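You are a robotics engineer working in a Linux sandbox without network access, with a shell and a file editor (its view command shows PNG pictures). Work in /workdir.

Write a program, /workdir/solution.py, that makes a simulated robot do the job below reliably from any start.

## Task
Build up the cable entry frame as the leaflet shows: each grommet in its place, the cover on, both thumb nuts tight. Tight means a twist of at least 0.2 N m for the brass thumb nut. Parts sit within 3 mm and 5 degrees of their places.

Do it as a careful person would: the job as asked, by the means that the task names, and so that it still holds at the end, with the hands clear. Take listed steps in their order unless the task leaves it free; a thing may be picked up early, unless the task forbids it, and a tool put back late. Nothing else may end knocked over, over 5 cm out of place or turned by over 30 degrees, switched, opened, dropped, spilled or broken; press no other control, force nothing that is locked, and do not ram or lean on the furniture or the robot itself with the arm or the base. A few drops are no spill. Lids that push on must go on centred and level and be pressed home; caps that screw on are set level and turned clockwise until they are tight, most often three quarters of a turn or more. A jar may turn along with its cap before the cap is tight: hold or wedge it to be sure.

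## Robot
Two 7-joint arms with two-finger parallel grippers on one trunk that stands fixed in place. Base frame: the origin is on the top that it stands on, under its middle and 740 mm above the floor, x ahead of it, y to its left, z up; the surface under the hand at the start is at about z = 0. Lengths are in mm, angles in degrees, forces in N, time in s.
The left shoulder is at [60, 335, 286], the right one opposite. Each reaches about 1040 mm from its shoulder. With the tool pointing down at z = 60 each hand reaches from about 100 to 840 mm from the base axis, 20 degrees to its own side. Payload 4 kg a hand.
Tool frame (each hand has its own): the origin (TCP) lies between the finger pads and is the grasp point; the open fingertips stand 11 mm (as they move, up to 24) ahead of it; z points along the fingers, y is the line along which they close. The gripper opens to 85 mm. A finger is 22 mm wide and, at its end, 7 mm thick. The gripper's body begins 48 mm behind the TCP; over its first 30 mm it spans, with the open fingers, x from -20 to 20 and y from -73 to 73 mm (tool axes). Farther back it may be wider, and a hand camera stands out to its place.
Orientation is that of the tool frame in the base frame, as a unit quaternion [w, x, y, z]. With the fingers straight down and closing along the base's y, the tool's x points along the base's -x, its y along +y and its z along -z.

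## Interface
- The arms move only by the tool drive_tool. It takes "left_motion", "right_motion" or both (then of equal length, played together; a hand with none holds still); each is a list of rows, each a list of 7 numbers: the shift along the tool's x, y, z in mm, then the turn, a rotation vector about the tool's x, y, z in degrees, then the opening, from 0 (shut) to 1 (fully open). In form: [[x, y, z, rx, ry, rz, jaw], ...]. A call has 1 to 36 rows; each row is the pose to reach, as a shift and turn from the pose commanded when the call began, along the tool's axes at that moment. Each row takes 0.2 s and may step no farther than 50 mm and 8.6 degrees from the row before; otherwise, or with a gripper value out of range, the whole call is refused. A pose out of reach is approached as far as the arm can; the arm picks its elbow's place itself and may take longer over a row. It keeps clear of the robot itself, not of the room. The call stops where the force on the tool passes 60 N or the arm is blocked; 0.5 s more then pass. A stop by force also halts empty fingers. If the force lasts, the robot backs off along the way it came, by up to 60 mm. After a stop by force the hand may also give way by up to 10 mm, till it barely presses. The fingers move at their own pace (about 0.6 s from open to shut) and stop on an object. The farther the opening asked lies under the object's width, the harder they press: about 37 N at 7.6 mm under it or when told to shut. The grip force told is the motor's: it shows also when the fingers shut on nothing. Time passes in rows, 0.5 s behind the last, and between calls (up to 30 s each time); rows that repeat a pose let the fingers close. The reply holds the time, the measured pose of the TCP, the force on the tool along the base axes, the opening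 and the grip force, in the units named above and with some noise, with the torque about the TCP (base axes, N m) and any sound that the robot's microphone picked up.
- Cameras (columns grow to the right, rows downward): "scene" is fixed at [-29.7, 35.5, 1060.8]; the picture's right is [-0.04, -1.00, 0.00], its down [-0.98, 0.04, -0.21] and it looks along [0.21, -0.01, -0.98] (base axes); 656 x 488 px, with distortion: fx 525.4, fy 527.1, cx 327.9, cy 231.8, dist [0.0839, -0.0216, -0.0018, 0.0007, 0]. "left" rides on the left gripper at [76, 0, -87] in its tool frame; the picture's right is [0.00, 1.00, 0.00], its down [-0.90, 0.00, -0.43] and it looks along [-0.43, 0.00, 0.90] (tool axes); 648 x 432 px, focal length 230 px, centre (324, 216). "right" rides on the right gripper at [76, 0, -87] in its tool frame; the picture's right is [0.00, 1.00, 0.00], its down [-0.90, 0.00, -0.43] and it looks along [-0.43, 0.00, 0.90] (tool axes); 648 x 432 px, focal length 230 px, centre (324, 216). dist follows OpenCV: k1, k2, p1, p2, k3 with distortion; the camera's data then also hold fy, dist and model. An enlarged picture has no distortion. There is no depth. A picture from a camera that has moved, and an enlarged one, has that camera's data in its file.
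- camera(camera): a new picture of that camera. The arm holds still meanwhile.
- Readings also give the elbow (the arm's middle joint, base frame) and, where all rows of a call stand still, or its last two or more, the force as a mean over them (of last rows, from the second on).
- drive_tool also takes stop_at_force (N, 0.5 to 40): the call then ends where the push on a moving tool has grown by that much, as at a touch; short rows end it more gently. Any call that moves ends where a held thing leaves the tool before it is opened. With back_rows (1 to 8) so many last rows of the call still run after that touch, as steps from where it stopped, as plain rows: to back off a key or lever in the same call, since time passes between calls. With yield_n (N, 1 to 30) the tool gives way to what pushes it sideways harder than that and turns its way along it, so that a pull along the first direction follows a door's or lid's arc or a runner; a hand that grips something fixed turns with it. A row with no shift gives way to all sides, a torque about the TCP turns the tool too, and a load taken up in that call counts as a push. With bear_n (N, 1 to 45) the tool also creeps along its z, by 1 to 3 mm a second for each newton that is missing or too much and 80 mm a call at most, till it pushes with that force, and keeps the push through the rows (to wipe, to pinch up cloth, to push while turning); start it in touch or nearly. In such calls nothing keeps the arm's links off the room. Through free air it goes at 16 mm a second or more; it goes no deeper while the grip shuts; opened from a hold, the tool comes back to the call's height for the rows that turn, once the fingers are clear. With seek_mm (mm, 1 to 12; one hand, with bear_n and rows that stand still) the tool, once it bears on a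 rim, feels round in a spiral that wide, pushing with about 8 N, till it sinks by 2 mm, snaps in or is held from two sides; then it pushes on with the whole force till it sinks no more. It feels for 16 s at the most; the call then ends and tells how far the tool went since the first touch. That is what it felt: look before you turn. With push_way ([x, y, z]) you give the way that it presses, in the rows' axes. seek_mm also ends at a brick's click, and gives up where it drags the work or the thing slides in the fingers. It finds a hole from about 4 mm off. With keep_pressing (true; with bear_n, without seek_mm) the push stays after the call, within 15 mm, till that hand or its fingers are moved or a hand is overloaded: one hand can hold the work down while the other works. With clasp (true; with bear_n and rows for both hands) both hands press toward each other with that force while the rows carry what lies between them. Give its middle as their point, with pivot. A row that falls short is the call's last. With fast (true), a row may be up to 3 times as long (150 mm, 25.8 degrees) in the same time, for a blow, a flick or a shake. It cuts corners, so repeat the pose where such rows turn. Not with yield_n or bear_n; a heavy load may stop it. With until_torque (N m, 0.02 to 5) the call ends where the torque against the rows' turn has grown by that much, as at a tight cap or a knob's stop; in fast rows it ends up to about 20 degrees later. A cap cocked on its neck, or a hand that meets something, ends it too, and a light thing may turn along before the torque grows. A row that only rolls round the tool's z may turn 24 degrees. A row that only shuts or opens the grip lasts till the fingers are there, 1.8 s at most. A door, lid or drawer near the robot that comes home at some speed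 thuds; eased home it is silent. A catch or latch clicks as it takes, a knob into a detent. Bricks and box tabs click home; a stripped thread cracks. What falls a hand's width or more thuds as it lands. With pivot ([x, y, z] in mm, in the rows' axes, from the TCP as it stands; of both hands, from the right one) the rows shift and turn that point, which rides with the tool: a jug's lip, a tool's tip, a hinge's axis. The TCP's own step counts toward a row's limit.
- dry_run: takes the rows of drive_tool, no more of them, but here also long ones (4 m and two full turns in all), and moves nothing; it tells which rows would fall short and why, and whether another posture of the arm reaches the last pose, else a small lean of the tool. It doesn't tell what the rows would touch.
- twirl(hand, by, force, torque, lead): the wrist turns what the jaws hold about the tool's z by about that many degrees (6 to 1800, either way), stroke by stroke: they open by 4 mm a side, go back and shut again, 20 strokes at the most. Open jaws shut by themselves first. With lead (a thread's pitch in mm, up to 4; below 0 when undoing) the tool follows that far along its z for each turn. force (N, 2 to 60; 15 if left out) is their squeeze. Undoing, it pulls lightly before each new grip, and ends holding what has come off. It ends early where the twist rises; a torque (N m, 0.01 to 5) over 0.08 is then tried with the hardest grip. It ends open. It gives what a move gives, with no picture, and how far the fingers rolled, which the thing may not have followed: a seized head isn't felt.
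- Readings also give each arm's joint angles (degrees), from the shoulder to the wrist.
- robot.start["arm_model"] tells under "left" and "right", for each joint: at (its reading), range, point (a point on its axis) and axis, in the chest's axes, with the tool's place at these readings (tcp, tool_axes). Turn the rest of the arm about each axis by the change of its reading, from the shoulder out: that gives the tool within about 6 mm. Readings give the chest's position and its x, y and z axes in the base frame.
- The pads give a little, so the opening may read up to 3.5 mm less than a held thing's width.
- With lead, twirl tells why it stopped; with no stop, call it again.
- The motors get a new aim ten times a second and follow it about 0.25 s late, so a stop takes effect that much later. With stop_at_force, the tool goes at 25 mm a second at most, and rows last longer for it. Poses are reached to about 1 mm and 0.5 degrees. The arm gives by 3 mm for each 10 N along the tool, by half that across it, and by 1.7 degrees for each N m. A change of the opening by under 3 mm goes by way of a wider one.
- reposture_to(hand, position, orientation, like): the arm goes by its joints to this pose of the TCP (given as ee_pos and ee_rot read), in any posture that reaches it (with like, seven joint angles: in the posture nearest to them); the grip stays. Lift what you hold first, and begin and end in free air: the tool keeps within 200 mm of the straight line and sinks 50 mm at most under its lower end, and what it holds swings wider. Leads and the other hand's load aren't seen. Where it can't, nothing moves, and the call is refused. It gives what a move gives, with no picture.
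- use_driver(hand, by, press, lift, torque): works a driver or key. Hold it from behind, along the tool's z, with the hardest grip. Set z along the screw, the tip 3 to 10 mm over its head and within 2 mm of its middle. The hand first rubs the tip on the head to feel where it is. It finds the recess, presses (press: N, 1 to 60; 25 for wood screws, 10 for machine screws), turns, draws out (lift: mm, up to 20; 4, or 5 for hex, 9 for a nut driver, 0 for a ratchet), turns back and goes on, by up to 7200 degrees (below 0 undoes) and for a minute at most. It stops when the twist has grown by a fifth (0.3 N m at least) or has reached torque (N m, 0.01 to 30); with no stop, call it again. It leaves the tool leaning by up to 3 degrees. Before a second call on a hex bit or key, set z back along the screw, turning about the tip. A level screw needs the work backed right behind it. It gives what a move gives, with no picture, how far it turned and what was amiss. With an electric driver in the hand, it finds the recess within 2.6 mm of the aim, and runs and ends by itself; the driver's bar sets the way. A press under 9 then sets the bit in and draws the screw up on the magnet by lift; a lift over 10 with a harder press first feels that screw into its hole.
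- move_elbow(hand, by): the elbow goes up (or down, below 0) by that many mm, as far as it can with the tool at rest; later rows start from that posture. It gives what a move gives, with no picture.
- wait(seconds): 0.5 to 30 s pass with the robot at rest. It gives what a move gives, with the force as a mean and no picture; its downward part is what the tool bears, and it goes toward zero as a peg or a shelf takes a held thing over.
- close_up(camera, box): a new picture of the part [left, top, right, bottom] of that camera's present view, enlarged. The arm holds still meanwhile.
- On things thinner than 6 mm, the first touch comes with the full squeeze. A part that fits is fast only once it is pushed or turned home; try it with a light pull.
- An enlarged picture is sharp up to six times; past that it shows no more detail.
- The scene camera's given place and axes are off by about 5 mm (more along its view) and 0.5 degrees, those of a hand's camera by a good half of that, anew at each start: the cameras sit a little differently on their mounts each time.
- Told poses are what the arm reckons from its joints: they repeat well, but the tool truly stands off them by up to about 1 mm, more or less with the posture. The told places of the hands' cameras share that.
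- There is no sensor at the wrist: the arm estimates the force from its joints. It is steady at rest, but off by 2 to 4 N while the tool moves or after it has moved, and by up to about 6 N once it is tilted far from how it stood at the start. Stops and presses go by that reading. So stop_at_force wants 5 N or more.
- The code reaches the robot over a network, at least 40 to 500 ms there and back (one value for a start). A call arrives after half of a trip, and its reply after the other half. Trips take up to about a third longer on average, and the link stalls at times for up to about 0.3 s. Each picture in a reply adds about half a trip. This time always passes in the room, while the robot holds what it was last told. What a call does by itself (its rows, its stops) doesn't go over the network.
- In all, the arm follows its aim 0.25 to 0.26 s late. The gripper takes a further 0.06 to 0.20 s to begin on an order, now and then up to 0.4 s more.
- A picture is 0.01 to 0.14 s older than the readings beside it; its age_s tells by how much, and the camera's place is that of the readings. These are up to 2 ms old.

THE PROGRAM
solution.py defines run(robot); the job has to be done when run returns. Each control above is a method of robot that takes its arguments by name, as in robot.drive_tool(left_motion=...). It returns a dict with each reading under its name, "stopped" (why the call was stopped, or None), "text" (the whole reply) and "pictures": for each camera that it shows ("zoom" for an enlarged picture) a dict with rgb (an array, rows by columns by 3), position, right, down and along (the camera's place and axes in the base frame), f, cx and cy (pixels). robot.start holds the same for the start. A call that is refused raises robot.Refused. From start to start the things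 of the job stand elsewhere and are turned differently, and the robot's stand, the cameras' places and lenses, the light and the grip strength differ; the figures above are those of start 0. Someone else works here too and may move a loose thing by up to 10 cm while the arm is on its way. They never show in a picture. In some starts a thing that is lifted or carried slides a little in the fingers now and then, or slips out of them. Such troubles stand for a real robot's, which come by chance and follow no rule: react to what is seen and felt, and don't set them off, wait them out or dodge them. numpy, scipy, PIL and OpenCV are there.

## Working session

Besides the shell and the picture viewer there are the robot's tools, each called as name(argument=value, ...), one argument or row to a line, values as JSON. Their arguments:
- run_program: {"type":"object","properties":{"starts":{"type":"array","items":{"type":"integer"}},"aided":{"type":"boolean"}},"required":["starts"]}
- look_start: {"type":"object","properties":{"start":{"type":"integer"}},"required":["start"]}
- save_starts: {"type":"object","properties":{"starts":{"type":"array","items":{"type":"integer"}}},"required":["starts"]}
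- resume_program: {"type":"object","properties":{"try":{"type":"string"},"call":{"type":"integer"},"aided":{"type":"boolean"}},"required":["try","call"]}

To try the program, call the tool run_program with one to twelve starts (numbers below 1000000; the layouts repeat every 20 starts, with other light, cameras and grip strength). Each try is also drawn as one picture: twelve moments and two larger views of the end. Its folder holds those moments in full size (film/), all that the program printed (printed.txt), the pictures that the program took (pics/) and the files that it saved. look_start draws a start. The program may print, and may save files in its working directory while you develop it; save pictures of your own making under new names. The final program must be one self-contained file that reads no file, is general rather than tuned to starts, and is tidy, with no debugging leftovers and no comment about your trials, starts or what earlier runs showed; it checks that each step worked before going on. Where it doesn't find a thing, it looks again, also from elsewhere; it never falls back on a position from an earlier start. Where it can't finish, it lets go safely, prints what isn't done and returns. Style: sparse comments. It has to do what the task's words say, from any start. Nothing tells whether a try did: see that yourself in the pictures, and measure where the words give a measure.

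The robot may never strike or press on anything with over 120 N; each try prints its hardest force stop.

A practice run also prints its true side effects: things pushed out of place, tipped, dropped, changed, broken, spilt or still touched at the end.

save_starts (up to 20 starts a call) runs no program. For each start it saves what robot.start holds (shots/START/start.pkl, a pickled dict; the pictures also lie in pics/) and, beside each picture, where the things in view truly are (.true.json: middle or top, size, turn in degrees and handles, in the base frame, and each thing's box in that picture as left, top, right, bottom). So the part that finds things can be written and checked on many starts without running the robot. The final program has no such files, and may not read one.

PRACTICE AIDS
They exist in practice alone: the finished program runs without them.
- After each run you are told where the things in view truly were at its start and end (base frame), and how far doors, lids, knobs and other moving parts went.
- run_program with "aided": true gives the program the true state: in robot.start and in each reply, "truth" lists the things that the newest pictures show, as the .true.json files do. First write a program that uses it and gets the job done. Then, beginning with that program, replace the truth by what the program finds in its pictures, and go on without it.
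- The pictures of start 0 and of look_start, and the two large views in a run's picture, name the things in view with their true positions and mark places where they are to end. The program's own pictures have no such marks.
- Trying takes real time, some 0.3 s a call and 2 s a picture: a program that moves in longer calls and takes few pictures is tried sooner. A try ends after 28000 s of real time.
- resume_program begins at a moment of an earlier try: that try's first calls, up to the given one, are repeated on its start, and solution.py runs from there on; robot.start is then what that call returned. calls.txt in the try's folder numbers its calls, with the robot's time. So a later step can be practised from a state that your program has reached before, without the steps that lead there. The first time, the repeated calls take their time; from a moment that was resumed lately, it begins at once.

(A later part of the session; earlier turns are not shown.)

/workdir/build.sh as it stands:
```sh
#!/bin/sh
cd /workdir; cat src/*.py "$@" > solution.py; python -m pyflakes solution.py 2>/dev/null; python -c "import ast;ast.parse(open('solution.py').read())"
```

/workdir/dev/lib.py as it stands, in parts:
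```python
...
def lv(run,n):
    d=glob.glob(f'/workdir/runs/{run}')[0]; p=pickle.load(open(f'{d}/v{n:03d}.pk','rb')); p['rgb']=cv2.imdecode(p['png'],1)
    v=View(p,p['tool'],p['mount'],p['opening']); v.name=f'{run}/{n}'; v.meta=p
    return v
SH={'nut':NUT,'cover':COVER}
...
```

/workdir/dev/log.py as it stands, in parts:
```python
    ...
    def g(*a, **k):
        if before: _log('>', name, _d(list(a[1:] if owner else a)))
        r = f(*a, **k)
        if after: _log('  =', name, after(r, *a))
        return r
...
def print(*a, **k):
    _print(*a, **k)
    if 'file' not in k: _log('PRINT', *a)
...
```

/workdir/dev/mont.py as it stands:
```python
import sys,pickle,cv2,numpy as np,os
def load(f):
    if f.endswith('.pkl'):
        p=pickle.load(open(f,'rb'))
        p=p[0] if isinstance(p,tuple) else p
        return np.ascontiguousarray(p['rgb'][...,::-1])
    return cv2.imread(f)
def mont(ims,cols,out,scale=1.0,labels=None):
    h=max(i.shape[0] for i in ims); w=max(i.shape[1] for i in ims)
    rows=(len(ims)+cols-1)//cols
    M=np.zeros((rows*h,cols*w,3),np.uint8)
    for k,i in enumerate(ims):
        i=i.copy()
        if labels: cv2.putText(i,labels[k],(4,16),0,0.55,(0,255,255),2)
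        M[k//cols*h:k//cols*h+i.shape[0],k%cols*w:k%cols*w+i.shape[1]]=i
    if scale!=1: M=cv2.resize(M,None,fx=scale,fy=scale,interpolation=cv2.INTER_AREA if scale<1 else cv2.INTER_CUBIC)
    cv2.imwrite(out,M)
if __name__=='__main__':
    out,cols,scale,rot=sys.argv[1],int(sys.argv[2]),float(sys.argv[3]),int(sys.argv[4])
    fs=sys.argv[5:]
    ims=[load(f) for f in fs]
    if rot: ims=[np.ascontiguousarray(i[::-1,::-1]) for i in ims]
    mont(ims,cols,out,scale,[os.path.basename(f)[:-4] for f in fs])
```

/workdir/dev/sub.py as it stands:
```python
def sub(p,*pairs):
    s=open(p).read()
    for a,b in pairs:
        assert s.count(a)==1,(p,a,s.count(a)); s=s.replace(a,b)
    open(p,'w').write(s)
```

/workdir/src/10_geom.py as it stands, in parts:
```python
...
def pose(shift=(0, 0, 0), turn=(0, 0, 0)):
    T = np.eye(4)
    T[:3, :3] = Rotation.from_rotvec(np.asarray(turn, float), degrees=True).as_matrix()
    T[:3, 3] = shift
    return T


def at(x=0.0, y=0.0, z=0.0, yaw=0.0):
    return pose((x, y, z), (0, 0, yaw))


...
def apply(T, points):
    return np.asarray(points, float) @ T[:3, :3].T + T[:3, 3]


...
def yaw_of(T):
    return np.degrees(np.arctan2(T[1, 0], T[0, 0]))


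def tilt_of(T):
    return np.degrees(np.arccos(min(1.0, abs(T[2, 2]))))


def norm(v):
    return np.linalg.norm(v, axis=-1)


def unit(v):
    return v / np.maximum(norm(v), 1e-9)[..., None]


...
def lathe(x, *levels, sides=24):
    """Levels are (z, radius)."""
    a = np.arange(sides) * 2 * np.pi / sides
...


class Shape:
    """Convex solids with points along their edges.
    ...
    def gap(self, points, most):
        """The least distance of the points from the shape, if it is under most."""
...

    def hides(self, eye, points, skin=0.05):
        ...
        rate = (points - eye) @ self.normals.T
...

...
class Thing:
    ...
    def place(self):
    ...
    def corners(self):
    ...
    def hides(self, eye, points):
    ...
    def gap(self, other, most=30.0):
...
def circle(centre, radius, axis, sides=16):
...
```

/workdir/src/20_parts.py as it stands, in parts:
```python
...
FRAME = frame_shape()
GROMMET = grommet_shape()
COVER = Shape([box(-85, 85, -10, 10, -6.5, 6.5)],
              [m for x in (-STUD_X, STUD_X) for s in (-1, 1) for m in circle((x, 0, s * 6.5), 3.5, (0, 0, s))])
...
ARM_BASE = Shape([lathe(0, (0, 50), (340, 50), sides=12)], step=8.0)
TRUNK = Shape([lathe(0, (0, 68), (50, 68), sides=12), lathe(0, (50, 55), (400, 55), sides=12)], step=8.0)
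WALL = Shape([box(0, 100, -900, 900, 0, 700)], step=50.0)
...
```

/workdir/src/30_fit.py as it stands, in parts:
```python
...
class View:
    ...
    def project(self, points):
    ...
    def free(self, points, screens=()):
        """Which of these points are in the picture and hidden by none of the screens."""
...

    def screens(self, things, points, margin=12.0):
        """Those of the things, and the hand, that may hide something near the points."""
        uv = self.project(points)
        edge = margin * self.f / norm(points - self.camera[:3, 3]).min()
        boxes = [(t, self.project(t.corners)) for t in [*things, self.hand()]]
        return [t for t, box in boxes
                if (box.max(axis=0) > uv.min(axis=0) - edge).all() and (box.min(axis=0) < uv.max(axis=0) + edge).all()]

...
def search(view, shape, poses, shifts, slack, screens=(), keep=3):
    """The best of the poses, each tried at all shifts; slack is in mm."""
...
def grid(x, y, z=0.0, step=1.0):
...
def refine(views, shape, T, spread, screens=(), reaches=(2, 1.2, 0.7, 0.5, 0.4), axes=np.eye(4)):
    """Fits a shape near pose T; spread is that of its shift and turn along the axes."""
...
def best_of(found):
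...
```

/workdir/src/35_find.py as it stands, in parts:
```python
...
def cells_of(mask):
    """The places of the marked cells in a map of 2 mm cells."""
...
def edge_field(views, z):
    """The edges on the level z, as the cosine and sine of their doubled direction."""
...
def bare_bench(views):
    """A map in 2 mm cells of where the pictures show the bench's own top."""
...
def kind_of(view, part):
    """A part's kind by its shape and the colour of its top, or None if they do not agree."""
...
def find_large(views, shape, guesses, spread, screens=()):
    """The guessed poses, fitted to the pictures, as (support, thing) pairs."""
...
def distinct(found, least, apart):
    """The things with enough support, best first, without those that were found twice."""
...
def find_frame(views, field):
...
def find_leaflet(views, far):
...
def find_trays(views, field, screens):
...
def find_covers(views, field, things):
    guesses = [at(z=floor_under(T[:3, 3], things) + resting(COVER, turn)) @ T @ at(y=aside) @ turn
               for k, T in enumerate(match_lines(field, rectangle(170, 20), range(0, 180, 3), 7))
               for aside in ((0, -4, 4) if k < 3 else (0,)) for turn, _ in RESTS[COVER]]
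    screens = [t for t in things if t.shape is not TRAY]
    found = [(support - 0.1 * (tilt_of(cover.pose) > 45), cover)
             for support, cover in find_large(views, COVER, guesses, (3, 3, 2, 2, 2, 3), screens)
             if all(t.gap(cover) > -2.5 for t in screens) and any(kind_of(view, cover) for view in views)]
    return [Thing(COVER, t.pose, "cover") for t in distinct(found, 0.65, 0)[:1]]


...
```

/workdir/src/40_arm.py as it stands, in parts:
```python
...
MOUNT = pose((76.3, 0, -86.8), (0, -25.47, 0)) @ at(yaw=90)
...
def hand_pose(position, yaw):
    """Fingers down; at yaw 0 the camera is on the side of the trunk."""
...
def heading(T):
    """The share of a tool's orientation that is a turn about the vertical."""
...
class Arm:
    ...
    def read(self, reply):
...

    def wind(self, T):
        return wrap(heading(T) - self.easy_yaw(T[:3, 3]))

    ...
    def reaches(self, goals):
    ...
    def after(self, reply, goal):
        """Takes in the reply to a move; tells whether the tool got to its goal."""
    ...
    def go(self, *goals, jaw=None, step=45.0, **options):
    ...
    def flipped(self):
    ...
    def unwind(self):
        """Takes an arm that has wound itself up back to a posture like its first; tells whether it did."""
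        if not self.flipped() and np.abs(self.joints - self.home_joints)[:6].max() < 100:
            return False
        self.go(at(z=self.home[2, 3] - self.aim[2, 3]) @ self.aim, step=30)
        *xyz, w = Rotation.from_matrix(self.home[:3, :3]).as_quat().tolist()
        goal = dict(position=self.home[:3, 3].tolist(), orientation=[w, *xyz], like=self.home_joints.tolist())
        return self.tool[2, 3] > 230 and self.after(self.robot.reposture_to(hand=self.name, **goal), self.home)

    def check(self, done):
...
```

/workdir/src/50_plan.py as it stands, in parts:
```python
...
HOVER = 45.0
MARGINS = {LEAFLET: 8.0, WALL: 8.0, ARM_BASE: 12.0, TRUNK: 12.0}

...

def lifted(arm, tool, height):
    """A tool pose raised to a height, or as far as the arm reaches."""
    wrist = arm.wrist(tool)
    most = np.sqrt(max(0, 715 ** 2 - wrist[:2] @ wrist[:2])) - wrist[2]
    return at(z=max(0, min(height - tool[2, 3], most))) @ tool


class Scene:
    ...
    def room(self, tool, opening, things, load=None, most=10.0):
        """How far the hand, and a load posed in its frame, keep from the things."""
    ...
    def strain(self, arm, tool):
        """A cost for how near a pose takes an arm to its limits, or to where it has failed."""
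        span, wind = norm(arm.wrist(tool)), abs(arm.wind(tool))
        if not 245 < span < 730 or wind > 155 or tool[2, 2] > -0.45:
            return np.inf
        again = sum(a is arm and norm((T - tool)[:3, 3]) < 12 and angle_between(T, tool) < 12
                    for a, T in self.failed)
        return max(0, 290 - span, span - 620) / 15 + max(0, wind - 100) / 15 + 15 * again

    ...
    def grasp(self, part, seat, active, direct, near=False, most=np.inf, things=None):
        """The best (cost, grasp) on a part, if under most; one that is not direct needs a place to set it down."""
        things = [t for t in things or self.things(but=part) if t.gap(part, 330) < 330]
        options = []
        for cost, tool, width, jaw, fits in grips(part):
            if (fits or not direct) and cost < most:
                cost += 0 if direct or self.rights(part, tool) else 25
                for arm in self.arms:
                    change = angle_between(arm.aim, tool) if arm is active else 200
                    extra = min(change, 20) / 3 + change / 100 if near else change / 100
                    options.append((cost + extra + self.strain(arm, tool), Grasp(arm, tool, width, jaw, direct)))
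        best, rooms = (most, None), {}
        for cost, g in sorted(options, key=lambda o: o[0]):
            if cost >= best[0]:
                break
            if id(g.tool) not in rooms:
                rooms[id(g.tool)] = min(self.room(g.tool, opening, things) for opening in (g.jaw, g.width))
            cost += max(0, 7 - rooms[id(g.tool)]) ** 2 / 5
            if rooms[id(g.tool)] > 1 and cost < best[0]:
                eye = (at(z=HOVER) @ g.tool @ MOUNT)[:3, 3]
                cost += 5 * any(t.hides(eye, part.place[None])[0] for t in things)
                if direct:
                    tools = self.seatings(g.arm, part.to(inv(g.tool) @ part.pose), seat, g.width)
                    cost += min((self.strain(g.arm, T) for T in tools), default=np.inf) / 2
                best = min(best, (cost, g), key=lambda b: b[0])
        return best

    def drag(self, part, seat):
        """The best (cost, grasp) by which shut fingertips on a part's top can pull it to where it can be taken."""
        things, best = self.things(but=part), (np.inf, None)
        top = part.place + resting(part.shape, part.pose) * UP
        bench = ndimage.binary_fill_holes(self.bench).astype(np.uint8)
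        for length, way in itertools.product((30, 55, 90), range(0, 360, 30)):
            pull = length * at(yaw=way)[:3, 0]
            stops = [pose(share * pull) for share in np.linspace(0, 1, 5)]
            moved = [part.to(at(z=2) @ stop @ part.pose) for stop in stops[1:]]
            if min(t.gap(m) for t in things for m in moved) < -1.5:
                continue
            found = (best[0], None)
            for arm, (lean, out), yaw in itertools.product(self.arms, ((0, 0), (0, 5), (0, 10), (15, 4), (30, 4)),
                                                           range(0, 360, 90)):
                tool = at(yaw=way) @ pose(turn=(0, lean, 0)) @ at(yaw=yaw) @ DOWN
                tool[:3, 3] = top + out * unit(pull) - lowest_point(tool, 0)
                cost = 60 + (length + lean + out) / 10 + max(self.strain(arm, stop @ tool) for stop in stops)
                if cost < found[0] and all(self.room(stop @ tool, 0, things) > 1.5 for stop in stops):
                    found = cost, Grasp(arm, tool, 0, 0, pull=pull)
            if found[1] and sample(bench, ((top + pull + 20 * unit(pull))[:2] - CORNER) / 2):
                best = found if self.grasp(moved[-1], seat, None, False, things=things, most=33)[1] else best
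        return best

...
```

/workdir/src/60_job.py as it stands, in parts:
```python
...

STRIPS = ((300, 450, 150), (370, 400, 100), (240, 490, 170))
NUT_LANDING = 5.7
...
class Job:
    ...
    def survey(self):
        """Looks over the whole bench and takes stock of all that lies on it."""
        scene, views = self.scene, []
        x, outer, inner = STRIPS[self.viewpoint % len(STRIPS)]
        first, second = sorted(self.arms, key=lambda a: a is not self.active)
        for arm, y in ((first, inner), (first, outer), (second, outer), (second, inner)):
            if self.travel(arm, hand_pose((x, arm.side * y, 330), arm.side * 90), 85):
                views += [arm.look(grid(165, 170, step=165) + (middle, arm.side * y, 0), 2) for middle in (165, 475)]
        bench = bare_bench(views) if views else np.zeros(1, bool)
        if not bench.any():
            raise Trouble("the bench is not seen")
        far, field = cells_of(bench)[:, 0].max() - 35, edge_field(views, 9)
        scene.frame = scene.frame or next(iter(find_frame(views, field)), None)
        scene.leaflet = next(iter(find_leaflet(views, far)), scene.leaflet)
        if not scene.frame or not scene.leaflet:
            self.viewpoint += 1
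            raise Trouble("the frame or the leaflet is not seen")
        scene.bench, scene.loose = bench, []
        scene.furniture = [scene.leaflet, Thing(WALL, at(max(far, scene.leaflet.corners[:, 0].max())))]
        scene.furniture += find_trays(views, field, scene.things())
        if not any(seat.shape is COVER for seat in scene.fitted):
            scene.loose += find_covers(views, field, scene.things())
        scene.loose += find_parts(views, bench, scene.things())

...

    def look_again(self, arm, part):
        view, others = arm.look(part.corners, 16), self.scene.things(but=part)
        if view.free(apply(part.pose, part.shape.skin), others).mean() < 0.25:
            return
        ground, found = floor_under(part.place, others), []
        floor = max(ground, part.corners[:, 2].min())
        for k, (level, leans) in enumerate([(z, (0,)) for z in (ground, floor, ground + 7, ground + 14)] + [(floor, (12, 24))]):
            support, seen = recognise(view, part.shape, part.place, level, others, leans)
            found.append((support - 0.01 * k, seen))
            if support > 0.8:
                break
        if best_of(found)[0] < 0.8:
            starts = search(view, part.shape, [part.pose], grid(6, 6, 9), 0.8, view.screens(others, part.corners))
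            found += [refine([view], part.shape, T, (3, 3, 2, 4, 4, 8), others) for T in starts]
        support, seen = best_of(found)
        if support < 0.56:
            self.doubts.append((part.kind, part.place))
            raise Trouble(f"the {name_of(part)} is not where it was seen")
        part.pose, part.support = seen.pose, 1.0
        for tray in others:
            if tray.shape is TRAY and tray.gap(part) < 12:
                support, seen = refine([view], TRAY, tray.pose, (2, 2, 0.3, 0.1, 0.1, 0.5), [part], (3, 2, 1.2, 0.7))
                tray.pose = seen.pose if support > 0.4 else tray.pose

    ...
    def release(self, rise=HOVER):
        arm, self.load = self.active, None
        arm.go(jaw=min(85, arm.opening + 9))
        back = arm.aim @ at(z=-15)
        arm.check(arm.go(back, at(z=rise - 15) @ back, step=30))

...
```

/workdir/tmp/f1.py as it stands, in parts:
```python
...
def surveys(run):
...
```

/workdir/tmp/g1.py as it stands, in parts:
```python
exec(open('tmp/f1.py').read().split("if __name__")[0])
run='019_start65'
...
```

View /workdir/tmp/a.png

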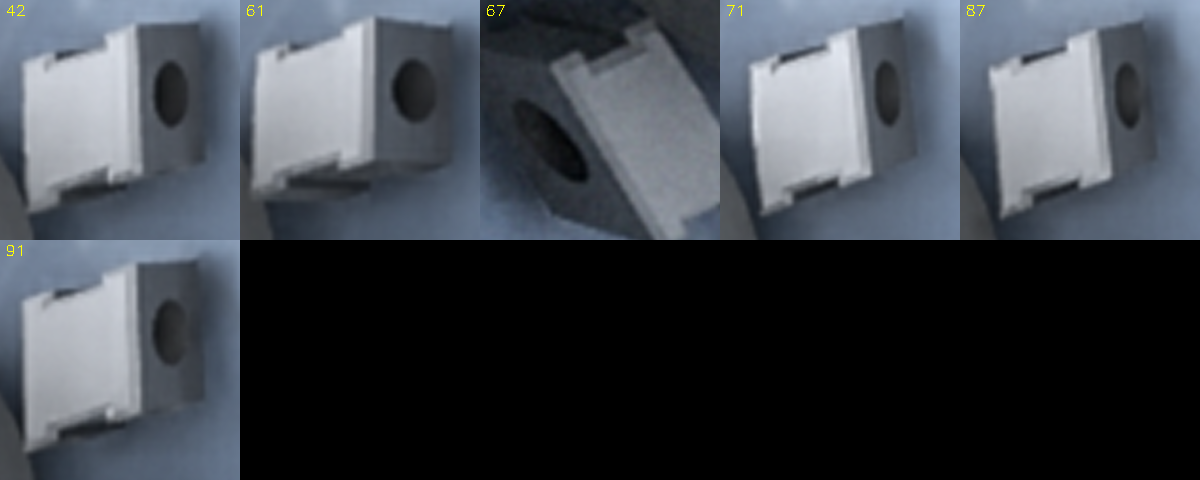

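```bash
cd /workdir && python - <<'E'
exec(open('dev/lib.py').read())
ims=[]
for n in (42,61,67):
    v=lv('019_start60',n); im=np.ascontiguousarray(v.rgb[...,::-1])
    for r,z,c in ((68,0,(0,0,255)),(68,50,(0,0,255)),(55,0,(0,255,0)),(55,100,(0,255,255))):
        for a in np.radians(np.arange(-90,91,5)):
            u=v.project(np.array([r*np.cos(a),r*np.sin(a),z])); cv2.circle(im,tuple(int(x) for x in u),1,c,-1)
    ims.append(np.ascontiguousarray(im[::-1,::-1]))
mont(ims,3,'tmp/a.png')
E
```

```text
(no output)
```

View /workdir/tmp/a.png

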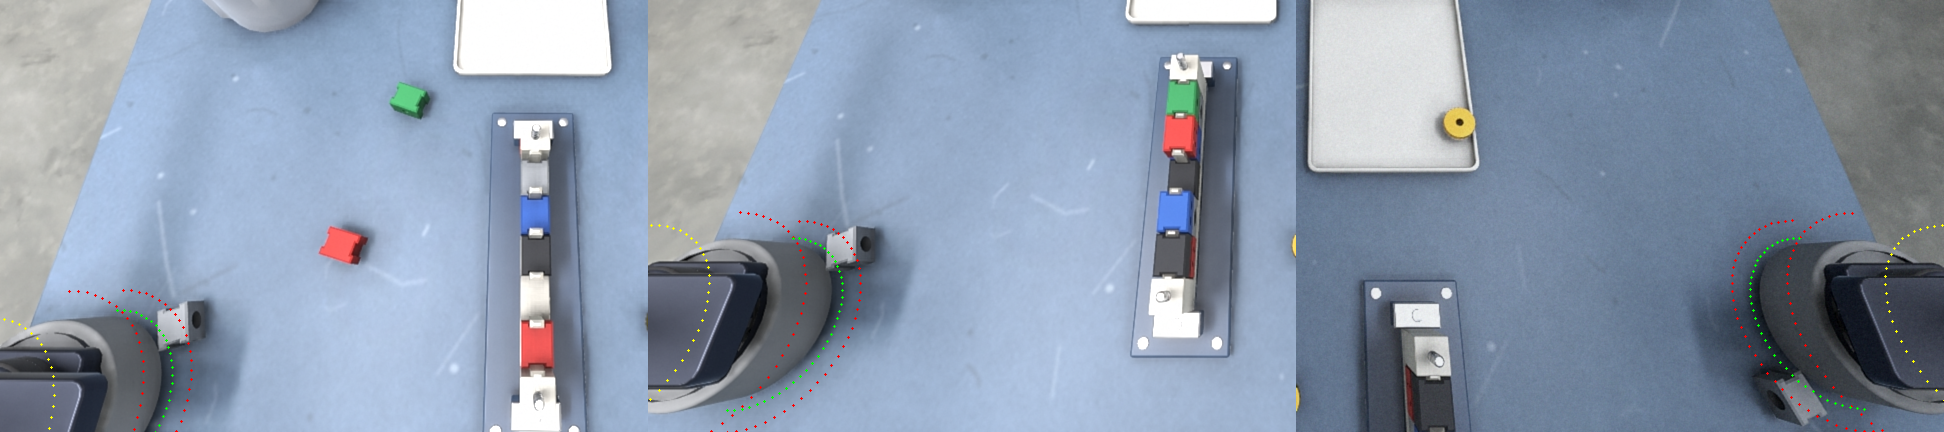

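```bash
cd /workdir && cp -r src bak/src_019 && python - <<'E'
exec(open('dev/sub.py').read())
sub('src/40_arm.py',
('''    def wind(self, T):''','''    def bend(self, T):
        """How far the wrist bends down at a tool pose, with the elbow up."""
        wrist = self.wrist(T)
        span = np.clip(norm(wrist), 110, 734)
        forearm = np.arccos((span ** 2 + 314 ** 2 - 421 ** 2) / (628 * span)) - np.arcsin(unit(wrist)[2])
        return np.degrees(np.arctan2(-T[2, 2], T[:2, 2] @ unit(wrist[:2])) - forearm)

    def wind(self, T):'''),
('''        if not self.flipped() and np.abs(self.joints - self.home_joints)[:6].max() < 100:
            return False
        self.go(at(z=self.home[2, 3] - self.aim[2, 3]) @ self.aim, step=30)
        *xyz, w = Rotation.from_matrix(self.home[:3, :3]).as_quat().tolist()
        goal = dict(position=self.home[:3, 3].tolist(), orientation=[w, *xyz], like=self.home_joints.tolist())
        return self.tool[2, 3] > 230 and self.after(self.robot.reposture_to(hand=self.name, **goal), self.home)
''','''        if not self.flipped() and abs(self.joints[5]) < 114 and np.abs(self.joints - self.home_joints)[:6].max() < 100:
            return False
        *xyz, w = Rotation.from_matrix(self.home[:3, :3]).as_quat().tolist()
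        goal = dict(position=self.home[:3, 3].tolist(), orientation=[w, *xyz], like=self.home_joints.tolist())
        top = at(z=self.home[2, 3] - self.aim[2, 3]) @ self.aim
        for start in (top, hand_pose(top[:3, 3], heading(top)), hand_pose(self.home[:3, 3], heading(top))):
            self.go(start, step=30)
            if self.tool[2, 3] > 280:
                with suppress(self.robot.Refused):
                    return self.after(self.robot.reposture_to(hand=self.name, **goal), self.home)
        return False
'''))
sub('src/50_plan.py',
('''    """A tool pose raised to a height, or as far as the arm reaches."""
    wrist = arm.wrist(tool)
    most = np.sqrt(max(0, 715 ** 2 - wrist[:2] @ wrist[:2])) - wrist[2]
    return at(z=max(0, min(height - tool[2, 3], most))) @ tool
''','''    """A tool pose raised to a height, or as far as the arm can take it."""
    higher = (at(z=rise) @ tool for rise in np.arange(height - tool[2, 3], 0, -10))
    return next((T for T in higher if norm(arm.wrist(T)) < 715 and arm.bend(T) < 110), tool)
'''),
('''        span, wind = norm(arm.wrist(tool)), abs(arm.wind(tool))
        if not 245 < span < 730 or wind > 155 or tool[2, 2] > -0.45:''','''        span, wind, bend = norm(arm.wrist(tool)), abs(arm.wind(tool)), arm.bend(tool)
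        if not 245 < span < 730 or wind > 155 or bend > 102 or tool[2, 2] > -0.45:'''),
('''        return max(0, 290 - span, span - 620) / 15 + max(0, wind - 100) / 15 + 15 * again''',
'''        return (max(0, 290 - span, span - 620) + max(0, wind - 100)) / 15 + max(0, 12 - bend, bend - 90) / 3 + 15 * again'''),
('''                eye = (at(z=HOVER) @ g.tool @ MOUNT)[:3, 3]
                cost += 5 * any(t.hides(eye, part.place[None])[0] for t in things)
''','''                cost += 5 * hidden(part, g.tool, things)
'''),
('''                if cost < found[0] and all(self.room(stop @ tool, 0, things) > 1.5 for stop in stops):
''','''                cost += 5 * (cost < found[0] and hidden(part, tool, things))
                if cost < found[0] and all(self.room(stop @ tool, 0, things) > 1.5 for stop in stops):
'''),
('''def lifted(arm''','''def hidden(part, tool, things):
    """Whether the hand's camera fails to see a part from above a grasp."""
    eye = (at(z=HOVER) @ tool @ MOUNT)[:3, 3]
    return any(t.hides(eye, part.place[None])[0] for t in things)


def lifted(arm'''),
("TRUNK: 12.0}","TRUNK: 16.0}"))
sub('src/20_parts.py',("TRUNK = Shape([lathe(0, (0, 68), (50, 68), sides=12), lathe(0, (50, 55), (400, 55), sides=12)], step=8.0)","TRUNK = Shape([lathe(0, (0, 52), (400, 52), sides=12)], step=8.0)"))
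sub('src/60_job.py',
("arm.check(arm.go(back, at(z=rise - 15) @ back, step=30))","arm.check(arm.go(back, lifted(arm, back, back[2, 3] + rise - 15), step=30))"),
)
E
cat src/00_head.py; sed -n 60,175p src/10_geom.py; cat tmp/p1.py | head -30
```

```text
"""Builds up the cable entry frame as its leaflet shows.

Lengths are in mm, angles in degrees; a pose is a 4 x 4 matrix in the base frame.
"""
import heapq
import itertools
from collections import Counter
from dataclasses import dataclass
from functools import lru_cache

import cv2
import numpy as np
from scipy import ndimage
from scipy.spatial.transform import Rotation

        sides = unit(np.cross(nxt[:-1] - v[:-1] + nxt[1:] - v[1:], v[1:] - v[:-1]))
        cap = np.tile([0.0, 0.0, 1.0], (1, v.shape[1], 1))
        below, above = np.concatenate([-cap, sides]), np.concatenate([sides, cap])
        level = np.stack([v, nxt, below, above], axis=2)
        upright = np.stack([v[:-1], v[1:], sides, np.roll(sides, 1, axis=1)], axis=2)
        self.edges = np.concatenate([level.reshape(-1, 4, 3), upright.reshape(-1, 4, 3)])
        self.corners = v.reshape(-1, 3)
        normals = np.concatenate([sides.reshape(-1, 3), [[0, 0, -1], [0, 0, 1]]])
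        self.normals = np.unique(normals.round(6), axis=0)
        self.offsets = (self.corners @ self.normals.T).max(axis=0)


def loft(*levels):
    """Levels are (z, x0, x1, y0, y1)."""
    rings = []
    for z, *span in sorted(levels):
        (x0, x1), (y0, y1) = sorted(span[:2]), sorted(span[2:])
        rings.append([(x0, y0, z), (x1, y0, z), (x1, y1, z), (x0, y1, z)])
    return Solid(rings)


def box(x0, x1, y0, y1, z0, z1):
    return loft((z0, x0, x1, y0, y1), (z1, x0, x1, y0, y1))


def lathe(x, *levels, sides=24):
    """Levels are (z, radius)."""
    a = np.arange(sides) * 2 * np.pi / sides
    return Solid([np.c_[x + r * np.cos(a), r * np.sin(a), np.full(sides, z)] for z, r in levels])


class Shape:
    """Convex solids with points along their edges.

    Marks are drawn lines (ends, face normal); plain solids have no edges to look for.
    """

    def __init__(self, solids, marks=(), step=1.5, plain=()):
        bodies = [*solids, *plain]
        self.corners, self.normals, self.offsets = (np.concatenate([getattr(s, key) for s in bodies])
                                                    for key in ("corners", "normals", "offsets"))
        self.first = np.cumsum([0] + [len(s.offsets) for s in bodies[:-1]])
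        self.low, self.high = self.corners.min(axis=0), self.corners.max(axis=0)
        drawn = np.reshape([(a, b, n, n) for a, b, n in marks], (-1, 4, 3))
        edges = np.concatenate([s.edges for s in solids] + [drawn])
        counts = np.maximum(1, np.round(norm(edges[:, 1] - edges[:, 0]) / step)).astype(int)
        index = np.repeat(np.arange(len(counts)), counts)
        share = np.concatenate([(np.arange(n) + 0.5) / n for n in counts])
        a, b, n1, n2 = edges[index].transpose(1, 0, 2)
        self.points, self.tangents, self.faces = a + (b - a) * share[:, None], unit(b - a), (n1, n2)
        is_mark = index >= len(counts) - len(drawn)
        self.crease = ((n1 * n2).sum(axis=1) < 0.88) | is_mark
        beside = [self.distance(self.points + 0.1 * d) < 0 for d in (n1 - n2, n2 - n1, n1 + n2)]
        self.real = is_mark | ~(beside[0] | beside[1]) | (beside[2] & (beside[0] != beside[1]))
        self.skin = np.concatenate([self.corners, self.points[::max(1, round(4 / step))]])

    def distance(self, points):
        return np.maximum.reduceat(points @ self.normals.T - self.offsets, self.first, axis=-1).min(axis=-1)

    def gap(self, points, most):
        """The least distance of the points from the shape, if it is under most."""
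        near = points[((points > self.low - most) & (points < self.high + most)).all(axis=1)]
        return self.distance(near).min(initial=most)

    def hides(self, eye, points, skin=0.05):
        start = self.normals @ eye - self.offsets + skin
        rate = (points - eye) @ self.normals.T
        t = -start / np.where(np.abs(rate) < 1e-9, 1e-9, rate)
        enter = np.maximum.reduceat(np.where(rate <= -1e-9, t, 0), self.first, axis=1)
        leave = np.minimum.reduceat(np.where(rate > -1e-9, t, 1), self.first, axis=1)
        return (np.maximum(enter, 0) < np.minimum(leave, 1)).any(axis=1)

    def seen_from(self, eye):
        front = [((eye - self.points) * n).sum(axis=1) > 0 for n in self.faces]
        i = np.flatnonzero(self.real & ((front[0] != front[1]) | (front[0] & self.crease)))
        return i[~self.hides(eye, self.points[i])]


@dataclass(eq=False)
class Thing:
    shape: Shape
    pose: np.ndarray
    kind: str = ""
    support: float = 1.0

    @property
    def place(self):
        return self.pose[:3, 3]

    @property
    def corners(self):
        return apply(self.pose, self.shape.corners)

    def to(self, T):
        return Thing(self.shape, T, self.kind, self.support)

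    def hides(self, eye, points):
        back = inv(self.pose)
        return self.shape.hides(apply(back, eye), apply(back, points), -1.0)

    def gap(self, other, most=30.0):
        T = inv(self.pose) @ other.pose
        corners = apply(T, other.shape.corners)
        if (corners.min(axis=0) > self.shape.high + most).any() or (corners.max(axis=0) < self.shape.low - most).any():
            return most
        most = self.shape.gap(apply(T, other.shape.skin), most)
        return other.shape.gap(apply(inv(T), self.shape.skin), max(most, 0.0)) if most > 0 else most


def circle(centre, radius, axis, sides=16):
    axis = np.asarray(axis, float)
    u = np.roll(np.abs(axis), 1)
    a = np.arange(sides + 1) * 2 * np.pi / sides
    p = np.asarray(centre) + radius * (np.outer(np.cos(a), u) + np.outer(np.sin(a), np.cross(axis, u)))
    return [(p[k], p[k + 1], axis) for k in range(sides)]

exec(open('tmp/d2.py').read().split("\nif __name__")[0])
class FakeRobot:
    def __init__(s,i): s.start=pickle.load(open(f'shots/{i}/start.pkl','rb'))
def world(i):
    job=Job(FakeRobot(i)); sc=job.scene; T=truth(i)
    sc.frame=Thing(FRAME,at(*FR[i],0,-90)); sc.leaflet=screens_of(i)[0]
    sc.furniture=[sc.leaflet,Thing(WALL,at(FR[i][0]+392))]+[Thing(TRAY,at(*t['centre'][:2],0,t['yaw'])) for t in T if 'tray' in t['name']]
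    for t in T:
        for key,shape in(('grommet',GROMMET),('nut',NUT),('cover',COVER)):
            if key in t['name']: sc.loose.append(Thing(shape,at(*t['centre'][:2],t['centre'][2]-.5,t['yaw']),t['name'].split()[0] if key=='grommet' else key))
    rows=[['grey','blue','black','grey','red'],['green','red','grey','blue','black']]
    job.find_mark=lambda:0; job.read_leaflet=lambda:rows
    import io,contextlib
    with contextlib.redirect_stdout(io.StringIO()): job.prepare()
    return job
if __name__=='__main__':
  for i in range(int(sys.argv[1]), int(sys.argv[2])):
    job=world(i); sc=job.scene; sc.bench=bare_bench(sviews(i)); job.active=job.arms[0]
    for a in job.arms: a.aim=a.tool=hand_pose((300,a.side*450,330),a.side*90); a.wrist=-a.side*a.wind(a.aim)
    out=[];t0=time.time(); worst=0
    def move(arm,T,op,load=None):
        w=next(sc.ways(arm,T,op,load),None)
        arm.aim=arm.tool=T; arm.wrist=-arm.side*arm.wind(T)
        return '!' if w is None else '^%.0f'%w[0][2,3]*int(w[0][2,3]>160)+'v'*(len(w)>3)
    while job.open_seats():
        t1=time.time()
        try: part,seat=job.choose(job.open_seats()[0])
        except Trouble as e: out.append(str(e)); break
        c,g=job.plan(part,seat); arm=g.arm
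        if arm is not job.active: a=job.active; a.aim=a.tool=hand_pose((300,a.side*520,330),a.side*90); a.wrist=-a.side*a.wind(a.aim)
```

```bash
cd /workdir && python - <<'E'
exec(open('dev/sub.py').read())
sub('src/00_head.py',("from dataclasses import","from contextlib import suppress\nfrom dataclasses import"))
sub('src/35_find.py',
('''    found = [(support - 0.1 * (tilt_of(cover.pose) > 45), cover)
             for support, cover in find_large(views, COVER, guesses, (3, 3, 2, 2, 2, 3), screens)
             if all(t.gap(cover) > -2.5 for t in screens) and any(kind_of(view, cover) for view in views)]
    return [Thing(COVER, t.pose, "cover") for t in distinct(found, 0.65, 0)[:1]]
''','''    found = [(support - 0.05 * (tilt_of(cover.pose) > 45), Thing(COVER, cover.pose, "cover", support))
             for support, cover in find_large(views, COVER, guesses, (3, 3, 2, 2, 2, 3), screens)
             if all(t.gap(cover) > -2.5 for t in screens) and any(kind_of(view, cover) for view in views)]
    return distinct(found, 0.42, 30)
'''))
sub('src/60_job.py',
('''            scene.loose += find_covers(views, field, scene.things())
''','''            scene.loose += sorted(find_covers(views, field, scene.things()), key=self.distrust)[:1]
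'''),
('''        if view.free(apply(part.pose, part.shape.skin), others).mean() < 0.25:
            return
''','''        if not view.shows(part, others):
            return
'''),
('''            found.append((support - 0.01 * k, seen))
            if support > 0.8:
                break
        if best_of(found)[0] < 0.8:
            starts = search(view, part.shape, [part.pose], grid(6, 6, 9), 0.8, view.screens(others, part.corners))
            found += [refine([view], part.shape, T, (3, 3, 2, 4, 4, 8), others) for T in starts]
        support, seen = best_of(found)
''','''            found += likely([(support - 0.01 * k, seen)])
            if best_of(found)[0] > 0.78:
                break
        else:
            starts = search(view, part.shape, [part.pose], grid(6, 6, 9), 0.8, view.screens(others, part.corners))
            found += likely(refine([view], part.shape, T, (3, 3, 2, 4, 4, 8), others) for T in starts)
        support, seen = best_of(found)
'''),
('''    def look_again(self, arm, part):
''','''    def look_again(self, arm, part):
        def likely(fits):
            return [f for f in fits if f[1] and view.shows(f[1], others) and self.scene.frame.gap(f[1]) > -3.5]

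'''))
sub('src/30_fit.py',('''    def screens(self, things''','''    def shows(self, thing, screens):
        return self.free(apply(thing.pose, thing.shape.skin), screens).mean() > 0.25

    def screens(self, things'''))
E
cat > tmp/g2.py <<'E'
exec(open('tmp/f1.py').read().split("if __name__")[0])
for run,sl in eval(sys.argv[1]):
  for t,ns in surveys(run)[slice(*sl)]:
    views=[lv(run,n) for n in ns]; field=edge_field(views,9); bench=bare_bench(views); far=cells_of(bench)[:,0].max()-35
    m=views[0].meta
    frame=Thing(FRAME,m['frame']) if m['frame'] is not None else find_frame(views,field)[0]
    things=[Thing(TRUNK,pose()),frame]+find_leaflet(views,far)+[Thing(SH.get(k,GROMMET),frame.pose@T) for k,T in m['fitted']]
    things+=[Thing(WALL,at(max(far,things[2].corners[:,0].max())))]
    things+=find_trays(views,field,things)
    print(run,t,[(c.place.round().tolist(),round(yaw_of(c.pose)),round(tilt_of(c.pose)),round(c.support,2)) for c in find_covers(views,field,things)],flush=True)
E
export OMP_NUM_THREADS=1 OPENBLAS_NUM_THREADS=1
(python tmp/g2.py "[('019_start65',(0,8)),('019_start63',(0,8)),('019_start61',(0,5))]" > tmp/o1.txt 2>&1 &) ; python tmp/g2.py "[('019_start60',(0,9)),('019_start64',(0,8)),('019_start62',(0,3))]"; sleep 20; cat tmp/o1.txt
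```

```text
019_start60 18.9 [([567.0, 321.0, 8.0], 163, 2, np.float64(0.99))]
019_start60 95.0 [([567.0, 321.0, 8.0], 163, 2, np.float64(0.99))]
019_start60 260.2 [([568.0, 321.0, 8.0], 163, 2, np.float64(0.98))]
019_start60 490.3 [([568.0, 322.0, 7.0], 163, 5, np.float64(0.99))]
019_start60 574.4 [([567.0, 321.0, 7.0], 163, 2, np.float64(0.97))]
019_start60 651.2 []
019_start60 749.6 [([568.0, 321.0, 8.0], 163, 2, np.float64(0.98))]
019_start60 843.2 [([567.0, 321.0, 8.0], 163, 2, np.float64(0.97))]
019_start60 941.8 [([567.0, 321.0, 8.0], 163, 2, np.float64(0.97))]
019_start64 18.0 [([490.0, 371.0, 7.0], -1, 0, np.float64(1.0))]
019_start64 144.2 [([491.0, 371.0, 8.0], -1, 0, np.float64(0.98))]
019_start64 605.6 [([282.0, 91.0, 14.0], 88, 0, np.float64(0.98))]
019_start64 678.0 [([265.0, 90.0, 10.0], 90, 86, np.float64(1.0))]
019_start64 755.0 [([211.0, 89.0, 9.0], 91, 88, np.float64(0.86))]
019_start65 22.4 [([432.0, 210.0, 6.0], 85, 1, np.float64(0.94))]
019_start65 368.6 [([432.0, 210.0, 6.0], 85, 1, np.float64(0.94))]
019_start65 533.4 [([428.0, 0.0, 10.0], 78, 89, np.float64(0.63))]
019_start65 621.0 [([428.0, 0.0, 10.0], 78, 89, np.float64(0.57))]
019_start65 718.8 []
019_start65 814.4 [([426.0, 1.0, 9.0], 79, 90, np.float64(0.68))]
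019_start65 899.1 [([428.0, -0.0, 10.0], 78, 89, np.float64(0.56))]
019_start65 995.2 []
019_start63 19.8 [([431.0, 341.0, 7.0], 83, 1, np.float64(0.9))]
019_start63 221.4 [([431.0, 341.0, 7.0], 83, 1, np.float64(0.9))]
019_start63 524.6 [([247.0, -11.0, 7.0], 94, 5, np.float64(0.93))]
019_start63 542.6 [([246.0, -11.0, 7.0], 94, 5, np.float64(0.94))]
019_start63 678.8 [([248.0, -11.0, 8.0], 94, 1, np.float64(0.92)), ([371.0, -245.0, 11.0], 90, 1, np.float64(0.45))]
019_start63 768.2 []
019_start63 853.5 [([246.0, -11.0, 7.0], 95, 4, np.float64(0.85))]Traceback (most recent call last):
  File "/workdir/tmp/g2.py", line 4, in <module>
    views=[lv(run,n) for n in ns]; field=edge_field(views,9); bench=bare_bench(views); far=cells_of(bench)[:,0].max()-35
                                                                                           ~~~~~~~~^^^^^^^
  File "/workdir/src/35_find.py", line 20, in cells_of
    return CORNER + 2 * np.argwhere(mask)[:, ::-1]
           ~~~~~~~^~~~~~~~~~~~~~~~~~~~~~~~~~~~~~~~
ValueError: operands could not be broadcast together with shapes (2,) (0,0) 
```

```bash
cd /workdir && cat tmp/o1.txt | tail -6; python - <<'E'
exec(open('dev/sub.py').read())
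sub('src/60_job.py',("(240, 490, 170))","(240, 440, 130))"))
E
export OMP_NUM_THREADS=1 OPENBLAS_NUM_THREADS=1
(timeout 550 python tmp/p2.py 0 70 > tmp/o1.txt 2>&1 &) ; timeout 550 python tmp/p2.py 70 140 > tmp/o2.txt 2>&1; sleep 5; wc -l tmp/o1.txt tmp/o2.txt; grep -h '!!\|Error' tmp/o1.txt tmp/o2.txt | cut -c1-220
```

```text
019_start63 524.6 [([247.0, -11.0, 7.0], 94, 5, np.float64(0.93))]
019_start63 542.6 [([246.0, -11.0, 7.0], 94, 5, np.float64(0.94))]
019_start63 678.8 [([248.0, -11.0, 8.0], 94, 1, np.float64(0.92)), ([371.0, -245.0, 11.0], 90, 1, np.float64(0.45))]
019_start63 768.2 []
019_start63 853.5 [([246.0, -11.0, 7.0], 95, 4, np.float64(0.85))]
019_start63 941.2 [([246.0, -11.0, 7.0], 95, 3, np.float64(0.8))]
  54 tmp/o1.txt
  70 tmp/o2.txt
 124 total
13 cover rel[ 29. -22.  17.] up[0. 1. 0.]; NOGRASP!! | 4s
```

```bash
cd /workdir && sleep 60; grep -h 'cover' tmp/o1.txt tmp/o2.txt | cut -c1-200; wc -l tmp/o1.txt; grep -h '!!\|Error' tmp/o1.txt
```

```text
0 cover rel[ 101. -328.   10.] up[0. 1. 0.]; w13 c16 t15>49 drop10; ok 2 | 1s
2 cover rel[-28. -37.  17.] up[0. 1. 0.]; drag[-30.   0.   0.] tilt0; w13 c24 t15>49 drop8; ok 2 | 9s
3 cover rel[ 21. 110.  17.] up[0. 1. 0.]; w13 c14 t0>48 drop8; ok 0 | 1s
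7 cover rel[29. 69. 14.] up[0. 0. 1.]; w20 c18 t0>0 drop0; ok 0 | 1s
10 cover rel[-33.  45.  14.] up[0. 0. 1.]; drag[ 0. 30.  0.] tilt0; w20 c28 t0>0 drop1; ok 0 | 3s
13 cover rel[ 29. -22.  17.] up[0. 1. 0.]; NOGRASP!! | 4s
15 cover rel[-32.  019_start61 623.4 []
18 cover rel[-158.  278.   10.] up[0. 1. 0.]; w13 c14 t0>48 drop8; ok 0 | 1s
20 cover rel[-33.  49.  14.] up[0. 0. 1.]; w20 c59 t60>60 drop0; ok 2 | 2s
22 cover rel[-35.  49.  10.] up[0. 1. 0.]; drag[-55.   0.   0.] tilt0; w13 c13 t0>48 drop8; ok 0 | 3s
26 cover rel[138. 297.  10.] up[0. 1. 0.]; w13 c13 t0>48 drop8; w20 c19 t15>15 drop-0; ok 6 | 1s
29 cover rel[26. 28. 17.] up[0. 1. 0.]; drag[30.  0.  0.] tilt0; w13 c25 t15>49 drop8; ok 0 | 5s
32 cover rel[151. 308.   6.] up[0. 0. 1.]; ok 2 | 0s
33 cover rel[-44.  65.   6.] up[0. 0. 1.]; w20 c28 t45>45 drop-0; ok 0 | 1s
39 cover rel[ 85. 105.  10.] up[0. 1. 0.]; w13 c12 t0>48 drop8; ok 0 | 0s
45 cover rel[ 25. -78.  17.] up[0. 1. 0.]; w13 c17 t0>48 drop7; ok 0 | 1s
50 cover rel[-23. -12.  17.] up[0. 1. 0.]; drag[-55.   0.   0.] tilt0; w13 c13 t0>48 drop8; ok 4 | 4s
52 cover rel[127. -17.   6.] up[0. 0. 1.]; ok 0 | 0s
53 cover rel[ 28. -30.  14.] up[0. 0. 1.]; NOGRASP!! | 2s
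55 cover rel[115. 159.  10.] up[0. 1. 0.]; w13 c12 t0>48 drop8; w20 c21 t0>0 drop1; ok 0 | 1s
59 cover rel[-24. 136.  10.] up[0. 1. 0.]; w13 c15 t0>48 drop8; ok 0 | 0s
66 cover rel[ 31. -95.  17.] up[0. 1. 0.]; w13 c18 t0>48 drop8; ok 2 | 1s
67 cover rel[ -89. -322.    6.] up[0. 0. 1.]; w20 c22 t0>0 drop1; ok 0 | 1s
71 cover rel[ 28. -30.  14.] up[0. 0. 1.]; drag[30.  0.  0.] tilt0; w20 c30 t30>30 drop0; ok 0 | 7s
72 cover rel[ 130. -100.   10.] up[0. 1. 0.]; w13 c12 t0>48 drop8; ok 3 | 1s
73 cover rel[-123. -212.   10.] up[0. 1. 0.]; w13 c12 t0>48 drop8; ok 1 | 0s
80 cover rel[-25.  33.  17.] up[0. 1. 0.]; drag[-30.   0.   0.] tilt0; w13 c25 t15>49 drop8; ok 0 | 5s
86 cover rel[-32. -54.  17.] up[0. 1. 0.]; w13 c24 t0>48 drop8; ok 6 | 1s
89 cover rel[ 26. -17.  17.] up[0. 1. 0.]; drag[55.  0.  0.] tilt0; w13 c13 t0>48 drop8; ok 2 | 9s
93 cover rel[ 43. 120.   6.] up[0. 0. 1.]; ok 10 | 0s
96 cover rel[24. -4. 14.] up[0. 0. 1.]; drag[55.  0.  0.] tilt0; ok 1 | 4s
99 cover rel[-147. -133.   10.] up[0. 1. 0.]; w13 c12 t0>48 drop8; ok 0 | 0s
100 cover rel[ -2. 328.   6.] up[0. 0. 1.]; w20 c23 t0>0 drop0; ok 0 | 1s
122 cover rel[-150.   90.   10.] up[0. 1. 0.]; w13 c14 t0>48 drop8; ok 1 | 0s
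124 cover rel[-105.  132.    6.] up[0. 0. 1.]; ok 2 | 0s
132 cover rel[-158.  171.   10.] up[0. 1. 0.]; w13 c16 t15>49 drop10; ok 0 | 0s
134 cover rel[27. 60. 17.] up[0. 1. 0.]; w13 c19 t0>48 drop7; ok 5 | 1s
136 cover rel[  2. 294.   6.] up[0. 0. 1.]; ok 3 | 0s
71 tmp/o1.txt
13 cover rel[ 29. -22.  17.] up[0. 1. 0.]; NOGRASP!! | 4s
53 cover rel[ 28. -30.  14.] up[0. 0. 1.]; NOGRASP!! | 2s
```

```bash
cd /workdir && ./build.sh dev/log.py dev/drop.py
```

```text
(no output)
```

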